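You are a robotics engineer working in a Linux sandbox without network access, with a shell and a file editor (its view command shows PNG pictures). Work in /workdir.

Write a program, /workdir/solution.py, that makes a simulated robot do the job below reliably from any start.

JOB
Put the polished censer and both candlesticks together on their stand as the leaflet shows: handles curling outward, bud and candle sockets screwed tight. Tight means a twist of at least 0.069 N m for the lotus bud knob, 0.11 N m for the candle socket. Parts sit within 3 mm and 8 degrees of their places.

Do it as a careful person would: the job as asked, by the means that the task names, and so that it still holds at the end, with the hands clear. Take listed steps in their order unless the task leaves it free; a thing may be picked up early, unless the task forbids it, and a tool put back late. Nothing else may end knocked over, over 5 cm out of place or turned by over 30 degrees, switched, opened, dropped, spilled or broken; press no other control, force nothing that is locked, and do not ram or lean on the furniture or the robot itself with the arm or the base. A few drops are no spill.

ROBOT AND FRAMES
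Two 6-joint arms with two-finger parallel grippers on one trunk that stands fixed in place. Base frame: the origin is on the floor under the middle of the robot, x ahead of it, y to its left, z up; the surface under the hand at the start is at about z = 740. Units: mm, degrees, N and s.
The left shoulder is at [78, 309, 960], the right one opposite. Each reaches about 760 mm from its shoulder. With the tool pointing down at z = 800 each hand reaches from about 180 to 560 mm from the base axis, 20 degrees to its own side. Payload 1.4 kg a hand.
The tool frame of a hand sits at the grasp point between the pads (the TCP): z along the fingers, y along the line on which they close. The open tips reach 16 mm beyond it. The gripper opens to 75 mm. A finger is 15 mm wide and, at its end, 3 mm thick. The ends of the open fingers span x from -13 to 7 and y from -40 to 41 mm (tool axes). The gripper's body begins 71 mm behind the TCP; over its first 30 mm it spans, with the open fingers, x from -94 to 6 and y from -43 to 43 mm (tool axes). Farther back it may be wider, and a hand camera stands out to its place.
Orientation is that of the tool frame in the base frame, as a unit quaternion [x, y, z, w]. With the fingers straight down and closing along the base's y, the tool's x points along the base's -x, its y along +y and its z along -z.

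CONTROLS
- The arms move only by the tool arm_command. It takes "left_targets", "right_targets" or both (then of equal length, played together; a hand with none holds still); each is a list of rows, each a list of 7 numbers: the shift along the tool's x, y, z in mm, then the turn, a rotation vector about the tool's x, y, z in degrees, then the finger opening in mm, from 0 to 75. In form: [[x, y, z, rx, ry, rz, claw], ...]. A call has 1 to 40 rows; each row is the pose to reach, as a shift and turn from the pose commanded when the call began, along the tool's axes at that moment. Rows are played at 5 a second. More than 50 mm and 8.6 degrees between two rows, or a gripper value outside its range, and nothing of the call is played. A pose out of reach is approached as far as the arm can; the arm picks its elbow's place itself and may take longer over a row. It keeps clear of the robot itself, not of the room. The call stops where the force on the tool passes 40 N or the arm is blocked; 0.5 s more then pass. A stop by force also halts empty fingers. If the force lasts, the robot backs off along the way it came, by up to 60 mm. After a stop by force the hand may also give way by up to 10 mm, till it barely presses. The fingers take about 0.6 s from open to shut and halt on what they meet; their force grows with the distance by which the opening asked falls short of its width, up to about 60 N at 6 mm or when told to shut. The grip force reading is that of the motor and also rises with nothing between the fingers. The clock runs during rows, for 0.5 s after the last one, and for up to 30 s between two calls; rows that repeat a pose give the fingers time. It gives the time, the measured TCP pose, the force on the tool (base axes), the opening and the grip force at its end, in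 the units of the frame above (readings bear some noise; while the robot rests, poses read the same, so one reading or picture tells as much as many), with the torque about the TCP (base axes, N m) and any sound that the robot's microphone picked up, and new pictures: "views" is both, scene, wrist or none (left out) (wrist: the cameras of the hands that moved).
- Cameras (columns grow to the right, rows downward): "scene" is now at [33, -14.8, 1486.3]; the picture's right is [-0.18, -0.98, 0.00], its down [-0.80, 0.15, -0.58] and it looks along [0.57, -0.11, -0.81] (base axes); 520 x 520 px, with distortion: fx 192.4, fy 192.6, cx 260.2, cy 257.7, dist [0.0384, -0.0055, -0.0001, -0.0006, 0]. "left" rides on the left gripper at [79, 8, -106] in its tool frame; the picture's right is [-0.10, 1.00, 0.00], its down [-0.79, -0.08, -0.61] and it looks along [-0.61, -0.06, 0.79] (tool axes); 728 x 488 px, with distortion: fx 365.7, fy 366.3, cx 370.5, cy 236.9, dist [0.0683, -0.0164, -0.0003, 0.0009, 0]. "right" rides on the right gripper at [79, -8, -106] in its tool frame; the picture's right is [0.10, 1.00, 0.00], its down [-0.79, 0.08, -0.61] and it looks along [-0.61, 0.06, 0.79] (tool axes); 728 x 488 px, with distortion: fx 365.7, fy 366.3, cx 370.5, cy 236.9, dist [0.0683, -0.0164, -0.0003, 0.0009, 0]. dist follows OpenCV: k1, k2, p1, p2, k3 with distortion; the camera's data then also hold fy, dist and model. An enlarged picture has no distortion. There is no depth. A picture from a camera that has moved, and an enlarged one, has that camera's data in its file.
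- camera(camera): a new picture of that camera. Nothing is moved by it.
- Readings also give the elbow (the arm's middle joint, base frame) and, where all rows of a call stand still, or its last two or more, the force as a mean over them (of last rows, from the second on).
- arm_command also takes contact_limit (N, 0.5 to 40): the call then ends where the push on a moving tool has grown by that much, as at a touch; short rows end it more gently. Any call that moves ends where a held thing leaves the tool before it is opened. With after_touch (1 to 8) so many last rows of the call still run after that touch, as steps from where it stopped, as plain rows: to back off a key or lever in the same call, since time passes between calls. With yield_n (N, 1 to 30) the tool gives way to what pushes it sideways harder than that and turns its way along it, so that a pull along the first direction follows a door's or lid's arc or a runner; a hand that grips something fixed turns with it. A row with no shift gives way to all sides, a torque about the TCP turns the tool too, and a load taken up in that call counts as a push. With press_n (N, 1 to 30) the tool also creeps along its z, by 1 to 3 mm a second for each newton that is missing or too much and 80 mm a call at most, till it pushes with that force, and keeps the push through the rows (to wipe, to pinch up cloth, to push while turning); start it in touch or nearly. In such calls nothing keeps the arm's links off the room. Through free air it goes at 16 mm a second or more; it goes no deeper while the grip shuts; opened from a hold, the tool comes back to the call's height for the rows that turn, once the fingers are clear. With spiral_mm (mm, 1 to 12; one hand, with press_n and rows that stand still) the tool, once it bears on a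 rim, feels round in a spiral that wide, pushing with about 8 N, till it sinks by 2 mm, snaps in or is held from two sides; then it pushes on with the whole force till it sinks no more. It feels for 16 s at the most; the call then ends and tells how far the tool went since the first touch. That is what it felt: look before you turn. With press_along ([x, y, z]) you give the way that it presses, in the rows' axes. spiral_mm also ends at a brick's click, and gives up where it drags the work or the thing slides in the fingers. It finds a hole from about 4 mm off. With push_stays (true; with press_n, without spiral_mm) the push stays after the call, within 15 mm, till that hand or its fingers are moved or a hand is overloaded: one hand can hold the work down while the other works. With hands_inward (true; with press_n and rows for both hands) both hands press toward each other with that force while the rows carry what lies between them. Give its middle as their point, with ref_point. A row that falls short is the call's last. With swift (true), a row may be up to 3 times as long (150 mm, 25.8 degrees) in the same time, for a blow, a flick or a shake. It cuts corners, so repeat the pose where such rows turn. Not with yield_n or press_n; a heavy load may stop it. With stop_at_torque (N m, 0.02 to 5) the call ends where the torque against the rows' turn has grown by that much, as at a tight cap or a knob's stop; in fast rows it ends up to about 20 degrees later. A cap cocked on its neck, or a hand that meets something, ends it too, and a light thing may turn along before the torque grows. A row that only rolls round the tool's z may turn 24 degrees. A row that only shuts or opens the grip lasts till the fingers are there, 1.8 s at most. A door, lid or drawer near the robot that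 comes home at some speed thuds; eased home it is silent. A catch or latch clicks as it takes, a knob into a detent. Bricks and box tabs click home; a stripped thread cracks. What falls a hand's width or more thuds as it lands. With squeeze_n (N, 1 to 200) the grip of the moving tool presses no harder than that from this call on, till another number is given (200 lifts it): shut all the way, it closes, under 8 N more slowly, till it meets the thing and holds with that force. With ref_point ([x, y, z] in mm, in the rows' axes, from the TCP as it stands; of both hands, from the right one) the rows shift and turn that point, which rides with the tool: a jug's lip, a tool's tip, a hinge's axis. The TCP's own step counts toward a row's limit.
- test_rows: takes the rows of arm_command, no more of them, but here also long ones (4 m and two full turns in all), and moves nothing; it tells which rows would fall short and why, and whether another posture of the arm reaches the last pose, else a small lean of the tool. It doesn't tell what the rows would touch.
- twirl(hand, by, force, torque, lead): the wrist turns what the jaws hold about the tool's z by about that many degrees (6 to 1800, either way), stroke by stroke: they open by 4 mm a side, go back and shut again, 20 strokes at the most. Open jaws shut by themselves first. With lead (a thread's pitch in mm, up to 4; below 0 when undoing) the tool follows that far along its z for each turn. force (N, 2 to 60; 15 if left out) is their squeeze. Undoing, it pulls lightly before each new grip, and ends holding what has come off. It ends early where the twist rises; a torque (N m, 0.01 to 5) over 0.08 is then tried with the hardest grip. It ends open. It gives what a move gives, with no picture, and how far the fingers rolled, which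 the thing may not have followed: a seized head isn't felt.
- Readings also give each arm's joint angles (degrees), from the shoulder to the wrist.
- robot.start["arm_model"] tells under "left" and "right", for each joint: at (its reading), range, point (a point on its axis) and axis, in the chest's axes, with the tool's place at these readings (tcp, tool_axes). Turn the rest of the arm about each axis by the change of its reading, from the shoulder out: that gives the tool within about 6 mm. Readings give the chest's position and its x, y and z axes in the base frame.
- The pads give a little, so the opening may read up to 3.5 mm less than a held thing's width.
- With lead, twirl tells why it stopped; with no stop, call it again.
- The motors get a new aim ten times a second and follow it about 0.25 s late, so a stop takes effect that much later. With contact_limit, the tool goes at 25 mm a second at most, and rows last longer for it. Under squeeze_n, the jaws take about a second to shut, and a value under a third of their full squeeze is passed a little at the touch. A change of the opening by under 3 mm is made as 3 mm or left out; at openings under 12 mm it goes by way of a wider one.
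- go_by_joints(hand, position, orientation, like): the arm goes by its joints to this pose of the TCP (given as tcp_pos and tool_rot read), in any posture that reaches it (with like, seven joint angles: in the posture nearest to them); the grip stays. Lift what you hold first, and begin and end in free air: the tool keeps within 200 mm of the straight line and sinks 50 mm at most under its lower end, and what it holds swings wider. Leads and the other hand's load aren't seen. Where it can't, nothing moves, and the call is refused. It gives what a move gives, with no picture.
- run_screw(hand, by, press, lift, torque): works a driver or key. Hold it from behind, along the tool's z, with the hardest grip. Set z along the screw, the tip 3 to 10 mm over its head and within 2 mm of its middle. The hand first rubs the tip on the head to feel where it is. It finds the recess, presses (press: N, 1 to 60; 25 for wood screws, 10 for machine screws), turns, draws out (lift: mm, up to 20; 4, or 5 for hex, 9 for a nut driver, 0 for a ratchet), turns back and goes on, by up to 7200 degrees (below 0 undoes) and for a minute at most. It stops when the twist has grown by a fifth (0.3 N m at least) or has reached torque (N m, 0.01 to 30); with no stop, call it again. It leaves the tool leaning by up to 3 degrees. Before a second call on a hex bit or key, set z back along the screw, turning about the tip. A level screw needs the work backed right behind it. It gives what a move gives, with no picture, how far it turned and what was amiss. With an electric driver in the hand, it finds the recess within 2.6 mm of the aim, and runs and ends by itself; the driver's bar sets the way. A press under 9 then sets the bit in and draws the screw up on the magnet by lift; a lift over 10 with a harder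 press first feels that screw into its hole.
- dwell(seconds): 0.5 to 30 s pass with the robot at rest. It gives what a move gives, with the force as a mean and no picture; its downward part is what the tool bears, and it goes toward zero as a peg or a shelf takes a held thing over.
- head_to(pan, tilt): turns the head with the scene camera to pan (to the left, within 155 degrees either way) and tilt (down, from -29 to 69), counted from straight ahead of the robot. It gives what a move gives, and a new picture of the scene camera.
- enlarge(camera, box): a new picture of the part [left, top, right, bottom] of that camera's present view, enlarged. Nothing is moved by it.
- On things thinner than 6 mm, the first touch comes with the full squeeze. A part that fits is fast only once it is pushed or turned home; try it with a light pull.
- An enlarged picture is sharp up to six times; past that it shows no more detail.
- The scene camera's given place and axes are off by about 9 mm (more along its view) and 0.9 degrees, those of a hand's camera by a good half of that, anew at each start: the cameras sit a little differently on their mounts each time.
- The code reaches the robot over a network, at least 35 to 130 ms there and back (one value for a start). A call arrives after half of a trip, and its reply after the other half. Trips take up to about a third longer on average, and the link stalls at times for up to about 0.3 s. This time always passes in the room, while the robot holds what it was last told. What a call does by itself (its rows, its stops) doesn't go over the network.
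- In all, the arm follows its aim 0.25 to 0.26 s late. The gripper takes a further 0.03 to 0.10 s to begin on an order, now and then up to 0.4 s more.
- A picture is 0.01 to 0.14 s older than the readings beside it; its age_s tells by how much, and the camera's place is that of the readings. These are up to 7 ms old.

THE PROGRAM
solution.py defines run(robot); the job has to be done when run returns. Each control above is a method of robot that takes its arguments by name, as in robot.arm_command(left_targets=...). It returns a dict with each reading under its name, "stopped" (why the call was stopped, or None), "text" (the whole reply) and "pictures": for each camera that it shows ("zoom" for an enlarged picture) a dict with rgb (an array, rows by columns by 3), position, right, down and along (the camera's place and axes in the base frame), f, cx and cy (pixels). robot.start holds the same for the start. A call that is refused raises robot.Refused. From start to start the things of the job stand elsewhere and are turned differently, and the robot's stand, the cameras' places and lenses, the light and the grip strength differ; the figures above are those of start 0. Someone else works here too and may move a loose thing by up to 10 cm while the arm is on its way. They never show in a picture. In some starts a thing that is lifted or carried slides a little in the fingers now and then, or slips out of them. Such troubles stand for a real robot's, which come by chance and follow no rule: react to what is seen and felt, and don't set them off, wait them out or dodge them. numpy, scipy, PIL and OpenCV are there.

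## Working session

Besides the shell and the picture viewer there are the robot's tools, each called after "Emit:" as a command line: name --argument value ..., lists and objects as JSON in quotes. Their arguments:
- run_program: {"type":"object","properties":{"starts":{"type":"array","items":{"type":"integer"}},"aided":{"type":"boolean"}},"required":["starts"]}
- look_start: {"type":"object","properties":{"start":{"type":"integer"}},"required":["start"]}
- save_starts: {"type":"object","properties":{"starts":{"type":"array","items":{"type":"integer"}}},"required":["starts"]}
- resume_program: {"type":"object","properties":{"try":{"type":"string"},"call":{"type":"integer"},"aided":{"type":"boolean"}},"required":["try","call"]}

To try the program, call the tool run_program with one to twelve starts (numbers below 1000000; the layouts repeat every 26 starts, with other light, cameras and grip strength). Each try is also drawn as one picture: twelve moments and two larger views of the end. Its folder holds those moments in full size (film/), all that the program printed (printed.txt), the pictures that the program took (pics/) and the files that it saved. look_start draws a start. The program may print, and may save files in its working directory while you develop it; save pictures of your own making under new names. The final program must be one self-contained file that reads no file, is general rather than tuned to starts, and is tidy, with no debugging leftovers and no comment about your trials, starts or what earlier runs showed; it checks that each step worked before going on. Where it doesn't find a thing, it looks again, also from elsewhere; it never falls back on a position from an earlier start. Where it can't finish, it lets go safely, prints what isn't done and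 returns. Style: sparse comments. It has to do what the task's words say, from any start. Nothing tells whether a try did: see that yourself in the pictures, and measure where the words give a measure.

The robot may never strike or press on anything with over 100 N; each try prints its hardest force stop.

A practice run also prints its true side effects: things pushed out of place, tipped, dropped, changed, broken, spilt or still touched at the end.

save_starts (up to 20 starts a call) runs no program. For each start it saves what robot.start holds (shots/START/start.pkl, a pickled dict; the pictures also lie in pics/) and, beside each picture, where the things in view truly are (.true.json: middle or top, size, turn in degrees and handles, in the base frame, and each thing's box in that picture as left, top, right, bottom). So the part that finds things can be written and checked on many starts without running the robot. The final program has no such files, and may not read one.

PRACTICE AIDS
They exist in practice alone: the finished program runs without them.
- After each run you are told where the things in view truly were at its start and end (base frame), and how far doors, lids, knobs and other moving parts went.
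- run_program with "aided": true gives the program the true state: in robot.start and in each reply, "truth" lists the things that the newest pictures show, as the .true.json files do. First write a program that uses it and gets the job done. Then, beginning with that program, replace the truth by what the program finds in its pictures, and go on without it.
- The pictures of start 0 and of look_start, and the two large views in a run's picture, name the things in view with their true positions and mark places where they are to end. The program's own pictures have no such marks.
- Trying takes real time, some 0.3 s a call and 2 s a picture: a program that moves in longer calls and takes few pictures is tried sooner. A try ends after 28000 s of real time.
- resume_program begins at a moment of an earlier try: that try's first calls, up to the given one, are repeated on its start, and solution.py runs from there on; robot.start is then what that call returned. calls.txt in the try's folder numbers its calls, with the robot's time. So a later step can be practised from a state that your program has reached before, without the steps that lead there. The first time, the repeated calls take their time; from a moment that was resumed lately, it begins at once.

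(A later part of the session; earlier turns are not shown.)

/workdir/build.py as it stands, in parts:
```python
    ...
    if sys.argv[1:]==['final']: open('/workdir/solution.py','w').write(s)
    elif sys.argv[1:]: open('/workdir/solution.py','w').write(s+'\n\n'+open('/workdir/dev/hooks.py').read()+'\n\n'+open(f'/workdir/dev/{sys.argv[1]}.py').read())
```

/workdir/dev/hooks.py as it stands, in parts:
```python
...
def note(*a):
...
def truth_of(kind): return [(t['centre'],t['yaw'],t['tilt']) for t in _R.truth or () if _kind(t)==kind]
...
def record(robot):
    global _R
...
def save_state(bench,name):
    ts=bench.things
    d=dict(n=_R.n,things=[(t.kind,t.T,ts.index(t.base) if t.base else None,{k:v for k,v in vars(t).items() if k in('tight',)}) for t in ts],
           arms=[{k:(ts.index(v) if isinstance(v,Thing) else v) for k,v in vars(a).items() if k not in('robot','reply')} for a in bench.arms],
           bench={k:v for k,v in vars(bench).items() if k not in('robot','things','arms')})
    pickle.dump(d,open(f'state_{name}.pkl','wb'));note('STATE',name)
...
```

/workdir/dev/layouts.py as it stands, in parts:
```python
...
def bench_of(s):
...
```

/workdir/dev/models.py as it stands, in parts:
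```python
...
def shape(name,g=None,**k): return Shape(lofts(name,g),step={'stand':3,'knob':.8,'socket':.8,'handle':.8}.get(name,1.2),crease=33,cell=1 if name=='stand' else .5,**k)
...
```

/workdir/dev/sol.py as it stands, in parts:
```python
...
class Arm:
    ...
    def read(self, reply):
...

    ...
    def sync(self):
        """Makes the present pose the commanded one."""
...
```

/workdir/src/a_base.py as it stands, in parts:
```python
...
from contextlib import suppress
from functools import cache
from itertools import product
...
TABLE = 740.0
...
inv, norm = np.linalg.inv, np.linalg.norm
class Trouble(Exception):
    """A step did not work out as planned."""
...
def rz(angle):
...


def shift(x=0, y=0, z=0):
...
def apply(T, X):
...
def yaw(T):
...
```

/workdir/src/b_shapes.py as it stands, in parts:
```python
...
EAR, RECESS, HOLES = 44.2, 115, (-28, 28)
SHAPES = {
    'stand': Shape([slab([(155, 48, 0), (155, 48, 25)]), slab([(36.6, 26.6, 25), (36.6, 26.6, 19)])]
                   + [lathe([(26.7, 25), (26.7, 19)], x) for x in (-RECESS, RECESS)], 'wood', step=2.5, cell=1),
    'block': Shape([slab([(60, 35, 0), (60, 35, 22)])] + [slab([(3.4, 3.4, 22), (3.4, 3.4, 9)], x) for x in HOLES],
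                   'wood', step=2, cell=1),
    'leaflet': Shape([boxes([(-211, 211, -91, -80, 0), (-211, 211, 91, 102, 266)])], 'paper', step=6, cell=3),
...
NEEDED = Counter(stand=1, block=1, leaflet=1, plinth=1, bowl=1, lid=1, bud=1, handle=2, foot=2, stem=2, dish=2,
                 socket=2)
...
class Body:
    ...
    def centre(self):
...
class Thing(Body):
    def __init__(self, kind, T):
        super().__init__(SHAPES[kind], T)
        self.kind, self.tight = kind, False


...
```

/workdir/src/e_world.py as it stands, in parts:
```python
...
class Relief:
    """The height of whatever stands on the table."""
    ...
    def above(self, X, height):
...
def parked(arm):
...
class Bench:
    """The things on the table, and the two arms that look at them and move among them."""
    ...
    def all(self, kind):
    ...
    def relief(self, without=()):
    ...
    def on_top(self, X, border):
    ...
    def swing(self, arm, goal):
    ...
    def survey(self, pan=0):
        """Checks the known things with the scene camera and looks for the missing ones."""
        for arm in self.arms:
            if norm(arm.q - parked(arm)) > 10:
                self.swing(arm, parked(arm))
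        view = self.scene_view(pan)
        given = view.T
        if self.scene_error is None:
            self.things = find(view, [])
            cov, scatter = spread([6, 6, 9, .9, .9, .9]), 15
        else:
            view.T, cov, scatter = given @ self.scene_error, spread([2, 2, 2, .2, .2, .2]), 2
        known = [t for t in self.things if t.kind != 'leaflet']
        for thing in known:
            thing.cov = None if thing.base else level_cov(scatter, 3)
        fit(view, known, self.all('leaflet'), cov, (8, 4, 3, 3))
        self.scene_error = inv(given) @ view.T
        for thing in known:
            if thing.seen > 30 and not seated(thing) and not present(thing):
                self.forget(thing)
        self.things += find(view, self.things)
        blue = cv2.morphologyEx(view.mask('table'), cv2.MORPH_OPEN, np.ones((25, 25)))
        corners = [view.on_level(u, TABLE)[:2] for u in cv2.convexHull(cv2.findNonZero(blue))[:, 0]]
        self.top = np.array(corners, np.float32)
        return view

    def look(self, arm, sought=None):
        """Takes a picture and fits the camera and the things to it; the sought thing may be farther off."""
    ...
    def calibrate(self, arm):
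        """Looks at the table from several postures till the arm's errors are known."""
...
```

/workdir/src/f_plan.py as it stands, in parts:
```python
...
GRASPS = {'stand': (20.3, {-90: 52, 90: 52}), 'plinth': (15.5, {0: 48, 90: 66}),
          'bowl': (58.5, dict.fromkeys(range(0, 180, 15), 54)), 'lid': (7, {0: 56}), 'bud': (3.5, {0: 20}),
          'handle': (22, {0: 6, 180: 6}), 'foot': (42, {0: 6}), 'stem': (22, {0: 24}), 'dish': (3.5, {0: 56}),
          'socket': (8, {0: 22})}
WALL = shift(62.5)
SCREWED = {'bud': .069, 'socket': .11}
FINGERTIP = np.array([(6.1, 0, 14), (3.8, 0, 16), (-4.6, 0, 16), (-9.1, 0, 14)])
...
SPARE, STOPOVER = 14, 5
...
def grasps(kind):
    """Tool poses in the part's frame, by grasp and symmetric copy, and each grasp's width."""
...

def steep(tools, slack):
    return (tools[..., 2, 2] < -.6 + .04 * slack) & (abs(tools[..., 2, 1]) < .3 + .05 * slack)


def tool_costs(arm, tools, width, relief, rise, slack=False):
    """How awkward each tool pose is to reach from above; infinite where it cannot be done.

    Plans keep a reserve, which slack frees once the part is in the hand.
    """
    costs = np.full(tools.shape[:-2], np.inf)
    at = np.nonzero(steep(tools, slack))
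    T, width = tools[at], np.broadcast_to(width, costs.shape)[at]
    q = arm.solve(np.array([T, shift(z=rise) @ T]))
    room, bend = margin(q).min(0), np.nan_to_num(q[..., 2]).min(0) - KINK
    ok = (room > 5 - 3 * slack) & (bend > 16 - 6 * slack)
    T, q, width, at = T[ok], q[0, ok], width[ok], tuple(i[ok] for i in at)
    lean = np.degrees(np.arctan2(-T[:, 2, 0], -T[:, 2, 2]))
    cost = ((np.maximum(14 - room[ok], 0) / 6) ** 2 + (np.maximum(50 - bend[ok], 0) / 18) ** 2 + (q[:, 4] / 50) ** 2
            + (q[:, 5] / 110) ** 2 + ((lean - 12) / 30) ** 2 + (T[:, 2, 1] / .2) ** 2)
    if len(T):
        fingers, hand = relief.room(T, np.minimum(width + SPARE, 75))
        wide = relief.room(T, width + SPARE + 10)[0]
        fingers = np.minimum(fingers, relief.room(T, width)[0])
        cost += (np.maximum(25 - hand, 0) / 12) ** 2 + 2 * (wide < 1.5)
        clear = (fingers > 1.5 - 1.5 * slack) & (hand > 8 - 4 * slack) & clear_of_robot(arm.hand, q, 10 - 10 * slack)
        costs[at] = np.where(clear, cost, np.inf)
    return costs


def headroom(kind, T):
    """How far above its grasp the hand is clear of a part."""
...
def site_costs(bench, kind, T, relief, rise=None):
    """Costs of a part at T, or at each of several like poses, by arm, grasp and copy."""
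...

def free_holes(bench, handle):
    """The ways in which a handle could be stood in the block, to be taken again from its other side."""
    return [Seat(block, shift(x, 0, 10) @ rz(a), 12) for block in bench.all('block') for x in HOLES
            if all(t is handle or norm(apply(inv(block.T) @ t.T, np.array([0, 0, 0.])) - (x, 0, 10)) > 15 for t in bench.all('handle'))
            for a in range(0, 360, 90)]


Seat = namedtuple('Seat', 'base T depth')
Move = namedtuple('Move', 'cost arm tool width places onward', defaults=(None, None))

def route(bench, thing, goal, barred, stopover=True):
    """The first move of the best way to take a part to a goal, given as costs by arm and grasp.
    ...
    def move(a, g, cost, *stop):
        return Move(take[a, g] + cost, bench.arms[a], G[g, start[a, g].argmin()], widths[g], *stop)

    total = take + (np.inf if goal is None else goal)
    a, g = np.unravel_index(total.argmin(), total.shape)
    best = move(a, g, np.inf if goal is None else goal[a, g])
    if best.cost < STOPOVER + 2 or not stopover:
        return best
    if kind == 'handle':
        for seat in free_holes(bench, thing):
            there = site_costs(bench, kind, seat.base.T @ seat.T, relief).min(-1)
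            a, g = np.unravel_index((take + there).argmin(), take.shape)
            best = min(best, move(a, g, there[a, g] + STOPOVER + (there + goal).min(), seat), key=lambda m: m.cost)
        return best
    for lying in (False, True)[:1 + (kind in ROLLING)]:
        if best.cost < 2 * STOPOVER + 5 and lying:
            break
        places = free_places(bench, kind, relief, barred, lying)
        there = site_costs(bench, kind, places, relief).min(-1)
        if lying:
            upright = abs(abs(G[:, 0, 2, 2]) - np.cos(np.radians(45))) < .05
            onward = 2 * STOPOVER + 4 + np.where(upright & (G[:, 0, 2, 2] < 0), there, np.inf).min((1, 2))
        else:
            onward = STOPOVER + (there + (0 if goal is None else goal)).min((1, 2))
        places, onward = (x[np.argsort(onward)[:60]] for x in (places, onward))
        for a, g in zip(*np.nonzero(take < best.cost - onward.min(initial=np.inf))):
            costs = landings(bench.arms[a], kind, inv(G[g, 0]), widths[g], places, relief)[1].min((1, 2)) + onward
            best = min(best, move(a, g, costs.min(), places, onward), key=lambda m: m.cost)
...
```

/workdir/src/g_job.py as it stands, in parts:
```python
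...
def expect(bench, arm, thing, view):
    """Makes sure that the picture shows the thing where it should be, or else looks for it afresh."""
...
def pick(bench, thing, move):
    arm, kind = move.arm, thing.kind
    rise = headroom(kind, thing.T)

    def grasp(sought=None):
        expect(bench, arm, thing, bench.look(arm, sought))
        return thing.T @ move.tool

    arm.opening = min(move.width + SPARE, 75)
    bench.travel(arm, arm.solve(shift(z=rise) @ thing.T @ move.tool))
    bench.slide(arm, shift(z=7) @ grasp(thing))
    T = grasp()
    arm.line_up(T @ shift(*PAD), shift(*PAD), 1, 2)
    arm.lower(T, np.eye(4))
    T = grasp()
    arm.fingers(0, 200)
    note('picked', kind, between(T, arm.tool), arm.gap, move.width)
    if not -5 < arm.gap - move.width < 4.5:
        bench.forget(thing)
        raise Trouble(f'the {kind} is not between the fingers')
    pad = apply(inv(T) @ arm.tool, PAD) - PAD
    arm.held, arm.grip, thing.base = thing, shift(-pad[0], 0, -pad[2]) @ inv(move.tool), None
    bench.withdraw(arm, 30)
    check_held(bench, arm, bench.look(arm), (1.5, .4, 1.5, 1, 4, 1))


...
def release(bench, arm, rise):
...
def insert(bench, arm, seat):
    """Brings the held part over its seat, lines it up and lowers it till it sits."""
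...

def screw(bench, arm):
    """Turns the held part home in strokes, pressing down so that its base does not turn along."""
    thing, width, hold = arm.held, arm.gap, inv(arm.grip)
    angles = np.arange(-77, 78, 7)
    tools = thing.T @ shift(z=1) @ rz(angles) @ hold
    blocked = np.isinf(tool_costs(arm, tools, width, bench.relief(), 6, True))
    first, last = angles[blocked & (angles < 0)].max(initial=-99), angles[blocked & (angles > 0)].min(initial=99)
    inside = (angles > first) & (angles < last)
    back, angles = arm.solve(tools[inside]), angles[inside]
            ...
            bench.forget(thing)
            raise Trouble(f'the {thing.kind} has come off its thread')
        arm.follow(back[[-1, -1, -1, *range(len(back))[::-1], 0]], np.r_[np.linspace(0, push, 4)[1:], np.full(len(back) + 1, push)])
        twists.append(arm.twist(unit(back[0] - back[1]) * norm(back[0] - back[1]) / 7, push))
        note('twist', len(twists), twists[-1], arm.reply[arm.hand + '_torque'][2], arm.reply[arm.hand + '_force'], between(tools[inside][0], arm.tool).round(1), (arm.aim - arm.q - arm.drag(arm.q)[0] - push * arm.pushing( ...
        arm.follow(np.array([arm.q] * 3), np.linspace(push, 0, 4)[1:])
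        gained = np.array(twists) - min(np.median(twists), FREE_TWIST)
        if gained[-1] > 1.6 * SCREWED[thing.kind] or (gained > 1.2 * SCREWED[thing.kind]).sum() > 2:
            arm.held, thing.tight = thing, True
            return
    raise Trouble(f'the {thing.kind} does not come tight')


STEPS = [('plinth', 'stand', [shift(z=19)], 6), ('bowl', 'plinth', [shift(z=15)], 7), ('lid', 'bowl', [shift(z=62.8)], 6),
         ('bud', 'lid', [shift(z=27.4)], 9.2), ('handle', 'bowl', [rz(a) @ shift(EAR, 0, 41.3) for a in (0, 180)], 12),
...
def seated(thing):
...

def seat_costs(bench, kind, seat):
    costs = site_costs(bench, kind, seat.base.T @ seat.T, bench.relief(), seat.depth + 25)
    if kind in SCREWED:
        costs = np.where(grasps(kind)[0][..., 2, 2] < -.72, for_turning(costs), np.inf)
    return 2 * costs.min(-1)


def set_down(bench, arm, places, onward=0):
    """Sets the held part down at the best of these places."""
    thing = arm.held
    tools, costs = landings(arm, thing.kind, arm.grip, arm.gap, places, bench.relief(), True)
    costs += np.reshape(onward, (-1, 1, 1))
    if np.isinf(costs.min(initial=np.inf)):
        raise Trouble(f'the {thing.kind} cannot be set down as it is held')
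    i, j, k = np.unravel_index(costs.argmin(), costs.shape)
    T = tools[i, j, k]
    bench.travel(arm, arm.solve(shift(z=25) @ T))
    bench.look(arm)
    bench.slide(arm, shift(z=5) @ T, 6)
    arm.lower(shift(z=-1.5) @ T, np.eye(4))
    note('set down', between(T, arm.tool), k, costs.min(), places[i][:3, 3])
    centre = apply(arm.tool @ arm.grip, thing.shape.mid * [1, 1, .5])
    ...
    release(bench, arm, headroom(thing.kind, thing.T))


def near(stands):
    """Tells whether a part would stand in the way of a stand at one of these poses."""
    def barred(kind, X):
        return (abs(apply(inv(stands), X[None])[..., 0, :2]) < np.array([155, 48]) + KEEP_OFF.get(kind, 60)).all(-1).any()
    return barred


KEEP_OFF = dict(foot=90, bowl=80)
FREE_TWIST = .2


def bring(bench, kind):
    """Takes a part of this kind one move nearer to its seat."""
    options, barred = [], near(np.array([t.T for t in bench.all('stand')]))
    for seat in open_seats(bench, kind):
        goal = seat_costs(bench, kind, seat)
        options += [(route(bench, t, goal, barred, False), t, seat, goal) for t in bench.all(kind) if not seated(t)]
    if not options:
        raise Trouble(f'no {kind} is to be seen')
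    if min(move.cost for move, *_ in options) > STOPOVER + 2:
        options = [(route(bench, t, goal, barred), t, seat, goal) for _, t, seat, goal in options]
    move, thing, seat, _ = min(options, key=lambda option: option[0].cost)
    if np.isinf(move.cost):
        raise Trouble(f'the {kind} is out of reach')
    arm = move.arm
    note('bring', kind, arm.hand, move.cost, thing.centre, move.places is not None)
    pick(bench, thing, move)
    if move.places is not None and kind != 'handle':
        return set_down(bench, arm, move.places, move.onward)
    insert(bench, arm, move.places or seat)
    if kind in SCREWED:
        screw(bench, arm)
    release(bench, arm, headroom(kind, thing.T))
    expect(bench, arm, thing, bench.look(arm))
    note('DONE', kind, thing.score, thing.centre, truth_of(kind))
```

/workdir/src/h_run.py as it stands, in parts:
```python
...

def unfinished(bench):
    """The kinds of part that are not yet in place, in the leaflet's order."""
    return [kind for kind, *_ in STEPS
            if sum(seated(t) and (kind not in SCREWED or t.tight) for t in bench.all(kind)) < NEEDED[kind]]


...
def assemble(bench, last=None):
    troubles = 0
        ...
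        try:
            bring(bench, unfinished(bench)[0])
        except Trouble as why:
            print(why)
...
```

```bash
cd /workdir; python - <<'EOF'
def sub(f,a,b):
    s=open(f).read();assert s.count(a)==1,(f,a,s.count(a));open(f,'w').write(s.replace(a,b))
# seats move to the shapes module
s=open('src/g_job.py').read()
i=s.index("STEPS = [");j=s.index('def seat_costs');s=s[:i]+s[j:]
i=s.index('def seat_costs');j=s.index('def set_down');seatc=s[i:j];s=s[:i]+s[j:]
i=s.index('def near(');s=s[:i]+'''def bring(bench, kind):
    """Takes a part of this kind one move nearer to its seat."""
    loose = [t for t in bench.all(kind) if not t.home]
    barred = near(np.array([t.T for t in bench.all('stand')]))
    for seat in open_seats(bench.things, kind):
        goal = seat_costs(bench, kind, seat)
        for stopover in False, True:
            moves = {t: route(bench, t, goal, barred, stopover) for t in loose if occupant(bench.things, seat) in (None, t)}
            thing = min(moves, key=lambda t: moves[t].cost, default=None)
            if thing and moves[thing].cost < (np.inf if stopover else STOPOVER + 2):
                return carry_out(bench, thing, moves[thing], seat)
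    raise Trouble(f'no {kind} is within reach')


def carry_out(bench, thing, move, seat=None):
    arm, kind = move.arm, thing.kind
    note('bring', kind, arm.hand, move.cost, thing.centre, move.places is not None)
    pick(bench, thing, move)
    if move.places is not None and kind != 'handle':
        return set_down(bench, arm, move.places, move.onward)
    insert(bench, arm, move.places or seat)
    if kind in SCREWED:
        screw(bench, arm)
    thing.home = move.places is None
    release(bench, arm, headroom(kind, thing.T))
    expect(bench, arm, thing, bench.look(arm))
    note('DONE', kind, thing.score, thing.centre, truth_of(kind))


def move_stand(bench):
    """Takes the next step toward a place for the stand at which all its seats are within easy reach."""
    stand = bench.all('stand')[0]
    move = stand_move(bench, stand)
    barred = near(move.places)
    blocking = [t for t in bench.things if t.kind in GRASPS and t is not stand and not t.base and barred(t.kind, t.centre)]
    note('stand to', move.places[0][:2, 3], yaw(move.places[0]), move.cost, [t.kind for t in blocking])
    if not blocking:
        return carry_out(bench, stand, move)
    moves = {t: route(bench, t, None, near(np.array([stand.T, *move.places]))) for t in blocking}
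    thing = min(moves, key=lambda t: moves[t].cost)
    if np.isinf(moves[thing].cost):
        raise Trouble('no room can be made for the stand')
    carry_out(bench, thing, moves[thing])
'''
s=s.replace("arm.held, thing.tight = thing, True","arm.held = thing")
s=s.replace("thing.base = thing, shift(-pad[0], 0, -pad[2]) @ inv(move.tool), None","thing.base = thing, shift(-pad[0], 0, -pad[2]) @ inv(move.tool), None")
s=s.replace("def screw(","FREE_TWIST = .2\n\n\ndef screw(")
open('src/g_job.py','w').write(s)

sub('src/b_shapes.py',"self.kind, self.tight = kind, False","self.kind, self.home = kind, kind == 'stand'")
open('src/b_shapes.py','a').write('''

# The leaflet's steps: a part, what it goes on, its places there and how deep it sinks into them.
STEPS = {'plinth': ('stand', [shift(z=19)], 6), 'bowl': ('plinth', [shift(z=15)], 7), 'lid': ('bowl', [shift(z=62.8)], 6),
         'bud': ('lid', [shift(z=27.4)], 9.2), 'handle': ('bowl', [rz(a) @ shift(EAR, 0, 41.3) for a in (0, 180)], 12),
         'foot': ('stand', [shift(x, 0, 19) for x in (-RECESS, RECESS)], 6), 'stem': ('foot', [shift(z=33.3)], 75.2),
         'dish': ('foot', [shift(z=88.3)], 20.2), 'socket': ('foot', [shift(z=98.3)], 10.2)}


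class Seat(namedtuple('Seat', 'base T depth')):
    @property
    def pose(self):
        return self.base.T @ self.T


def occupant(things, seat):
    return next((t for t in things if t.base is seat.base and norm((t.T - seat.pose)[:3, 3]) < 7), None)


def open_seats(things, kind):
    """The seats that still lack their part, from right to left."""
    base_kind, places, depth = STEPS[kind]
    seats = [Seat(t, T, depth) for t in things if t.kind == base_kind and t.home for T in places]
    return sorted((s for s in seats if not getattr(occupant(things, s), 'home', False)), key=lambda s: s.pose[1, 3])


def sockets_for_handles(things):
    """Every way in which a handle can stand in the block or in an ear of the bowl."""
    holes = {'block': [shift(x, 0, 10) for x in HOLES], 'bowl': STEPS['handle'][1]}
    return [Seat(t, T @ rz(a), 12) for t in things if t.kind == 'block' or t.home
            for T in holes.get(t.kind, ()) for a in range(0, 360, 90)]
'''.replace('sockets_for_handles','handle_stations'))
s=open('src/f_plan.py').read()
i=s.index('def free_holes');j=s.index("Move = namedtuple");s=s[:i]+seatc.replace('seat.base.T @ seat.T','seat.pose')+'''def near(stands):
    """A test of whether a part is in the way of a stand at one of these poses."""
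    def barred(kind, X):
        local = abs(apply(inv(stands), X[None])[..., 0, :2])
        return (local < SHAPES['stand'].hi[:2] + KEEP_OFF.get(kind, 55)).all(-1).any()
    return barred


'''+s[j:]
i=s.index("    if kind == 'handle':\n        for seat");j=s.index("    for lying in")
s=s[:i]+'''    if kind == 'handle':
        seats = [s for s in handle_stations(bench.things) if occupant(bench.things, s) in (None, thing)]
        there = site_costs(bench, kind, np.array([s.pose for s in seats]).reshape(-1, 4, 4), relief).min(-1)
        onward = STOPOVER + (there + goal).min((1, 2))
        hops = STOPOVER + (there[:, None] + there).min((2, 3))
        for _ in range(2):
            onward = np.minimum(onward, (hops + onward).min(1, initial=np.inf))
        for seat, costs in zip(seats, there + onward[:, None, None]):
            a, g = np.unravel_index((take + costs).argmin(), take.shape)
            best = min(best, move(a, g, costs[a, g], seat), key=lambda m: m.cost)
        return best
'''+s[j:]
s=s.replace("WALL = shift(62.5)","WALL = shift(62.5)\nKEEP_OFF = dict(foot=85, bowl=75, block=75, leaflet=0)")
s+='''

def rehearse(bench):
    """The cost of the hardest step, were the set built with the stand where it is."""
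    trial, worst = copy(bench), 0
    trial.things = [t for t in bench.things if t.home or t.kind in ('block', 'leaflet', 'handle')]
    for kind in STEPS:
        for seat in open_seats(trial.things, kind):
            goal = seat_costs(trial, kind, seat)
            costs = [route(trial, t, goal, None).cost - 2 * STOPOVER for t in trial.all(kind) if not t.home]
            worst = max(worst, min(costs, default=goal.min()))
            part = Thing(kind, seat.pose)
            part.base, part.home = seat.base, True
            trial.things.append(part)
    return worst


def stand_move(bench, stand):
    """The best new place for the stand: one arm reaches the block and both ears, and few parts are in the way."""
    others = [t for t in bench.things if t is not stand]
    fixed = Relief([t for t in others if t.kind in ('block', 'leaflet') or t.base])
    places = np.array([shift(x, y, TABLE) @ rz(a) for x, y, a in product(range(340, 540, 20), range(-160, 161, 20), range(0, 180, 10))])
    plan = stand.shape.rough * [1.1, 1.35, 0]
    places = places[[bench.on_top(apply(T, stand.shape.corners), 25) and fixed.above(apply(T, plan), fixed.coarse) > -1 for T in places]]

    def costs(kind, T, rise=None):
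        return site_costs(bench, kind, places @ T, fixed, rise).min(-1)

    source = [site_costs(bench, 'handle', t.T, bench.relief([t])).min((1, 2)) for t in bench.all('handle')]
    upright = [abs(lean_of(G[0]) - 10) < 16 for G in grasps('handle')[0]]
    ears = sum(costs('handle', shift(z=34) @ T, 60)[..., upright].min(-1) for T in STEPS['handle'][1])
    total = 2 * (ears + np.isinf(sum(source, np.zeros(2))) * 20).min(-1)
    total += sum(costs('foot', shift(z=95) @ T, 30).min((1, 2)) for T in STEPS['foot'][1])
    for t in others:
        if t.kind in GRASPS and not t.base:
            total += [3 * near(T)(t.kind, t.centre) for T in places]
    start = site_costs(bench, 'stand', stand.T, bench.relief([stand]))
    total = total[:, None, None] + start.min(-1) + costs('stand', np.eye(4))
    if np.isinf(total.min(initial=np.inf)):
        raise Trouble('the stand cannot be moved')
    i, a, g = np.unravel_index(total.argmin(), total.shape)
    G, widths = grasps('stand')
    return Move(total.min(), bench.arms[a], G[g, start[a, g].argmin()], widths[g], places[[i]], 0)
'''
s=s.replace("    lean = np.degrees(np.arctan2(-T[:, 2, 0], -T[:, 2, 2]))\n","").replace("((lean - 12) / 30)","((lean_of(T) - 12) / 30)")
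s=s.replace("def steep(",'''def lean_of(tools):
    return np.degrees(np.arctan2(-tools[..., 2, 0], -tools[..., 2, 2]))


def steep(''')
open('src/f_plan.py','w').write(s)
sub('src/a_base.py',"from functools","from copy import copy\nfrom functools")
sub('src/e_world.py',"not seated(thing) and not present","not (thing.home and thing.base) and not present")
s=open('src/h_run.py').read()
s=s.replace('''    return [kind for kind, *_ in STEPS
            if sum(seated(t) and (kind not in SCREWED or t.tight) for t in bench.all(kind)) < NEEDED[kind]]''','''    return [kind for kind in STEPS if sum(t.home for t in bench.all(kind)) < NEEDED[kind]]''')
s=s.replace('''            bring(bench, unfinished(bench)[0])
''','''            if unfinished(bench)[0] == 'plinth' and rehearse(bench) > HARD:
                move_stand(bench)
            else:
                bring(bench, unfinished(bench)[0])
''').replace("def unfinished","HARD = 6\n\n\ndef unfinished")
open('src/h_run.py','w').write(s)
sub('dev/hooks.py',"if k in('tight',)","if k in('home',)")
s=open('src/g_job.py').read().replace('base.T @ seat.T','seat.pose');open('src/g_job.py','w').write(s)
EOF
cat > dev/x1.py <<'EOF'
def run(robot):
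    robot=record(robot);B=Bench(robot)
    for a in B.arms: B.swing(a,parked(a));a.sync()
    v=B.survey()
    for a in B.arms: B.calibrate(a);note(a.hand,a.errors)
    save_state(B,'cal');note('rehearse',rehearse(B))
    for kind,nxt in zip(list(STEPS),list(STEPS)[1:]+[None]):
        assemble(B,nxt)
        save_state(B,kind)
        if kind in unfinished(B): note('GAVE UP',kind);break
EOF
python build.py x1
cat > dev/t_stand.py <<'EOF'
import sys;sys.path.insert(0,'/workdir/dev')
from layouts import *
for s in map(int,sys.argv[1:]):
    B=bench_of(s);B.top=np.array([(215,-600),(900,-600),(900,600),(215,600)],np.float32);st=B.all('stand')[0]
    for h in B.all('handle'): h.base=B.all('block')[0] if B.all('block') else st
    t0=time.time();c=rehearse(B);msg=f'{s} {st.centre[:2].round()} {yaw(st.T):.0f} rehearse {c:.1f} {time.time()-t0:.0f}s'
    if c>6:
        try:
            m=stand_move(B,st);b=near(m.places)
            msg+=f' -> {m.places[0][:2,3]} {yaw(m.places[0]):.0f} {m.arm.hand} {m.cost:.1f} lean {lean_of(m.tool):.0f} {[t.kind for t in B.things if t.kind in GRASPS and t is not st and b(t.kind,t.centre)]} {time.time()-t0:.0f}s'
            st.T=m.places[0];msg+=f' then {rehearse(B):.1f}'
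        except Trouble as e: msg+=str(e)
    print(msg,len(B.all('block')))
EOF
OPENBLAS_NUM_THREADS=1 timeout 550 python dev/t_stand.py $(seq 0 15)
```

```text
bash:  4754 Killed                     OPENBLAS_NUM_THREADS=1 timeout 550 python dev/t_stand.py $(seq 0 15)
```

```bash
cd /workdir && ls -la . src dev && wc -l src/*
```

```text
.:
total 128
drwxr-xr-x  9 agent agent  4096 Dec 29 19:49 .
drwxr-xr-x 22 root  root   4096 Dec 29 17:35 ..
-rw-r--r--  1 agent agent   430 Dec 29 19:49 build.py
drwxr-xr-x  3 agent agent  4096 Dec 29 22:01 dev
-rw-r--r--  1 agent agent   528 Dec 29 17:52 mont.py
drwxr-xr-x  2 agent agent  4096 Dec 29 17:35 pics
drwxr-xr-x 48 agent agent  4096 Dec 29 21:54 runs
drwxr-xr-x 18 agent agent  4096 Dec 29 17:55 shots
-rw-r--r--  1 agent agent 80607 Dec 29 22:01 solution.py
drwxr-xr-x  2 agent agent  4096 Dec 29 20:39 src
drwxr-xr-x  3 agent agent  4096 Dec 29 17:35 start0
drwxr-xr-x  2 agent agent  4096 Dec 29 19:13 v

dev:
total 262140
drwxr-xr-x 3 agent agent      4096 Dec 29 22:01 .
drwxr-xr-x 9 agent agent      4096 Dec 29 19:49 ..
drwxr-xr-x 2 agent agent      4096 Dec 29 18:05 __pycache__
-rw-r--r-- 1 agent agent      1566 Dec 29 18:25 armfit.py
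-rw-r--r-- 1 agent agent      3006 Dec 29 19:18 armfit2.py
-rw-r--r-- 1 agent agent      2662 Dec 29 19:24 armfit3.py
-rw-r--r-- 1 agent agent      1684 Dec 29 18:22 ba.out
-rw-r--r-- 1 agent agent      2094 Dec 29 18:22 ba.py
-rw-r--r-- 1 agent agent    260622 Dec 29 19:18 calcams.pkl
-rw-r--r-- 1 agent agent      3740 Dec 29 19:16 calcams.py
-rw-r--r-- 1 agent agent      1835 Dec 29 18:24 campose.py
-rw-r--r-- 1 agent agent     75286 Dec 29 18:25 cams.pkl
-rw-r--r-- 1 agent agent       988 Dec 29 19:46 chk.py
-rw-r--r-- 1 agent agent       975 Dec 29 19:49 dbg.py
-rw-r--r-- 1 agent agent       269 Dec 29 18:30 finger.json
-rw-r--r-- 1 agent agent      3756 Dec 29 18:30 fingerfit.py
-rw-r--r-- 1 agent agent      1694 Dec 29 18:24 geom.json
-rw-r--r-- 1 agent agent       559 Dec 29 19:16 hand.py
-rw-r--r-- 1 agent agent      4110 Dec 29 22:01 hooks.py
-rw-r--r-- 1 agent agent      4878 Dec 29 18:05 kin.py
-rw-r--r-- 1 agent agent      1186 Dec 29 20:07 layouts.py
-rw-r--r-- 1 agent agent      4118 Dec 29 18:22 models.py
-rw-r--r-- 1 agent agent      1380 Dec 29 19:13 mosaic.py
-rw-r--r-- 1 agent agent  36073910 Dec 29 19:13 mosaics.pkl
-rw-r--r-- 1 agent agent       562 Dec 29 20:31 plays.py
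-rw-r--r-- 1 agent agent      1246 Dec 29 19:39 plot.py
-rw-r--r-- 1 agent agent       531 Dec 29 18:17 show.py
-rw-r--r-- 1 agent agent     76086 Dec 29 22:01 sol.py
-rw-r--r-- 1 agent agent      2017 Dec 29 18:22 survey_fit.py
-rw-r--r-- 1 agent agent      3503 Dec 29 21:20 t_body.py
-rw-r--r-- 1 agent agent       999 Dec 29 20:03 t_cal.py
-rw-r--r-- 1 agent agent      1268 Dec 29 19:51 t_find.py
-rw-r--r-- 1 agent agent      2508 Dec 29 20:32 t_fr.py
-rw-r--r-- 1 agent agent      1691 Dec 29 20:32 t_fr2.py
-rw-r--r-- 1 agent agent       549 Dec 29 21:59 t_h.py
-rw-r--r-- 1 agent agent       478 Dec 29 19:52 t_leaf.py
-rw-r--r-- 1 agent agent       786 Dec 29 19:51 t_mask.py
-rw-r--r-- 1 agent agent       728 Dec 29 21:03 t_route.py
-rw-r--r-- 1 agent agent       765 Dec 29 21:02 t_seats.py
-rw-r--r-- 1 agent agent       853 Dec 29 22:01 t_stand.py
-rw-r--r-- 1 agent agent 231750226 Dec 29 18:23 views.pkl
-rw-r--r-- 1 agent agent      9316 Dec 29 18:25 vis.py
-rw-r--r-- 1 agent agent       407 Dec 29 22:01 x1.py
-rw-r--r-- 1 agent agent      1407 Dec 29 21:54 x2.py
-rw-r--r-- 1 agent agent      1080 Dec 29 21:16 x3.py

src:
total 96
drwxr-xr-x 2 agent agent  4096 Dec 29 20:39 .
drwxr-xr-x 9 agent agent  4096 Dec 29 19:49 ..
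-rw-r--r-- 1 agent agent  2608 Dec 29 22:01 a_base.py
-rw-r--r-- 1 agent agent 11035 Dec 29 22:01 b_shapes.py
-rw-r--r-- 1 agent agent 16315 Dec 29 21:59 c_vision.py
-rw-r--r-- 1 agent agent 11575 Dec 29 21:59 d_arm.py
-rw-r--r-- 1 agent agent 12863 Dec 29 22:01 e_world.py
-rw-r--r-- 1 agent agent 11347 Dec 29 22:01 f_plan.py
-rw-r--r-- 1 agent agent  8976 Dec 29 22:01 g_job.py
-rw-r--r-- 1 agent agent  1353 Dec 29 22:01 h_run.py
   97 src/a_base.py
  208 src/b_shapes.py
  309 src/c_vision.py
  221 src/d_arm.py
  261 src/e_world.py
  220 src/f_plan.py
  203 src/g_job.py
   39 src/h_run.py
 1558 total
```

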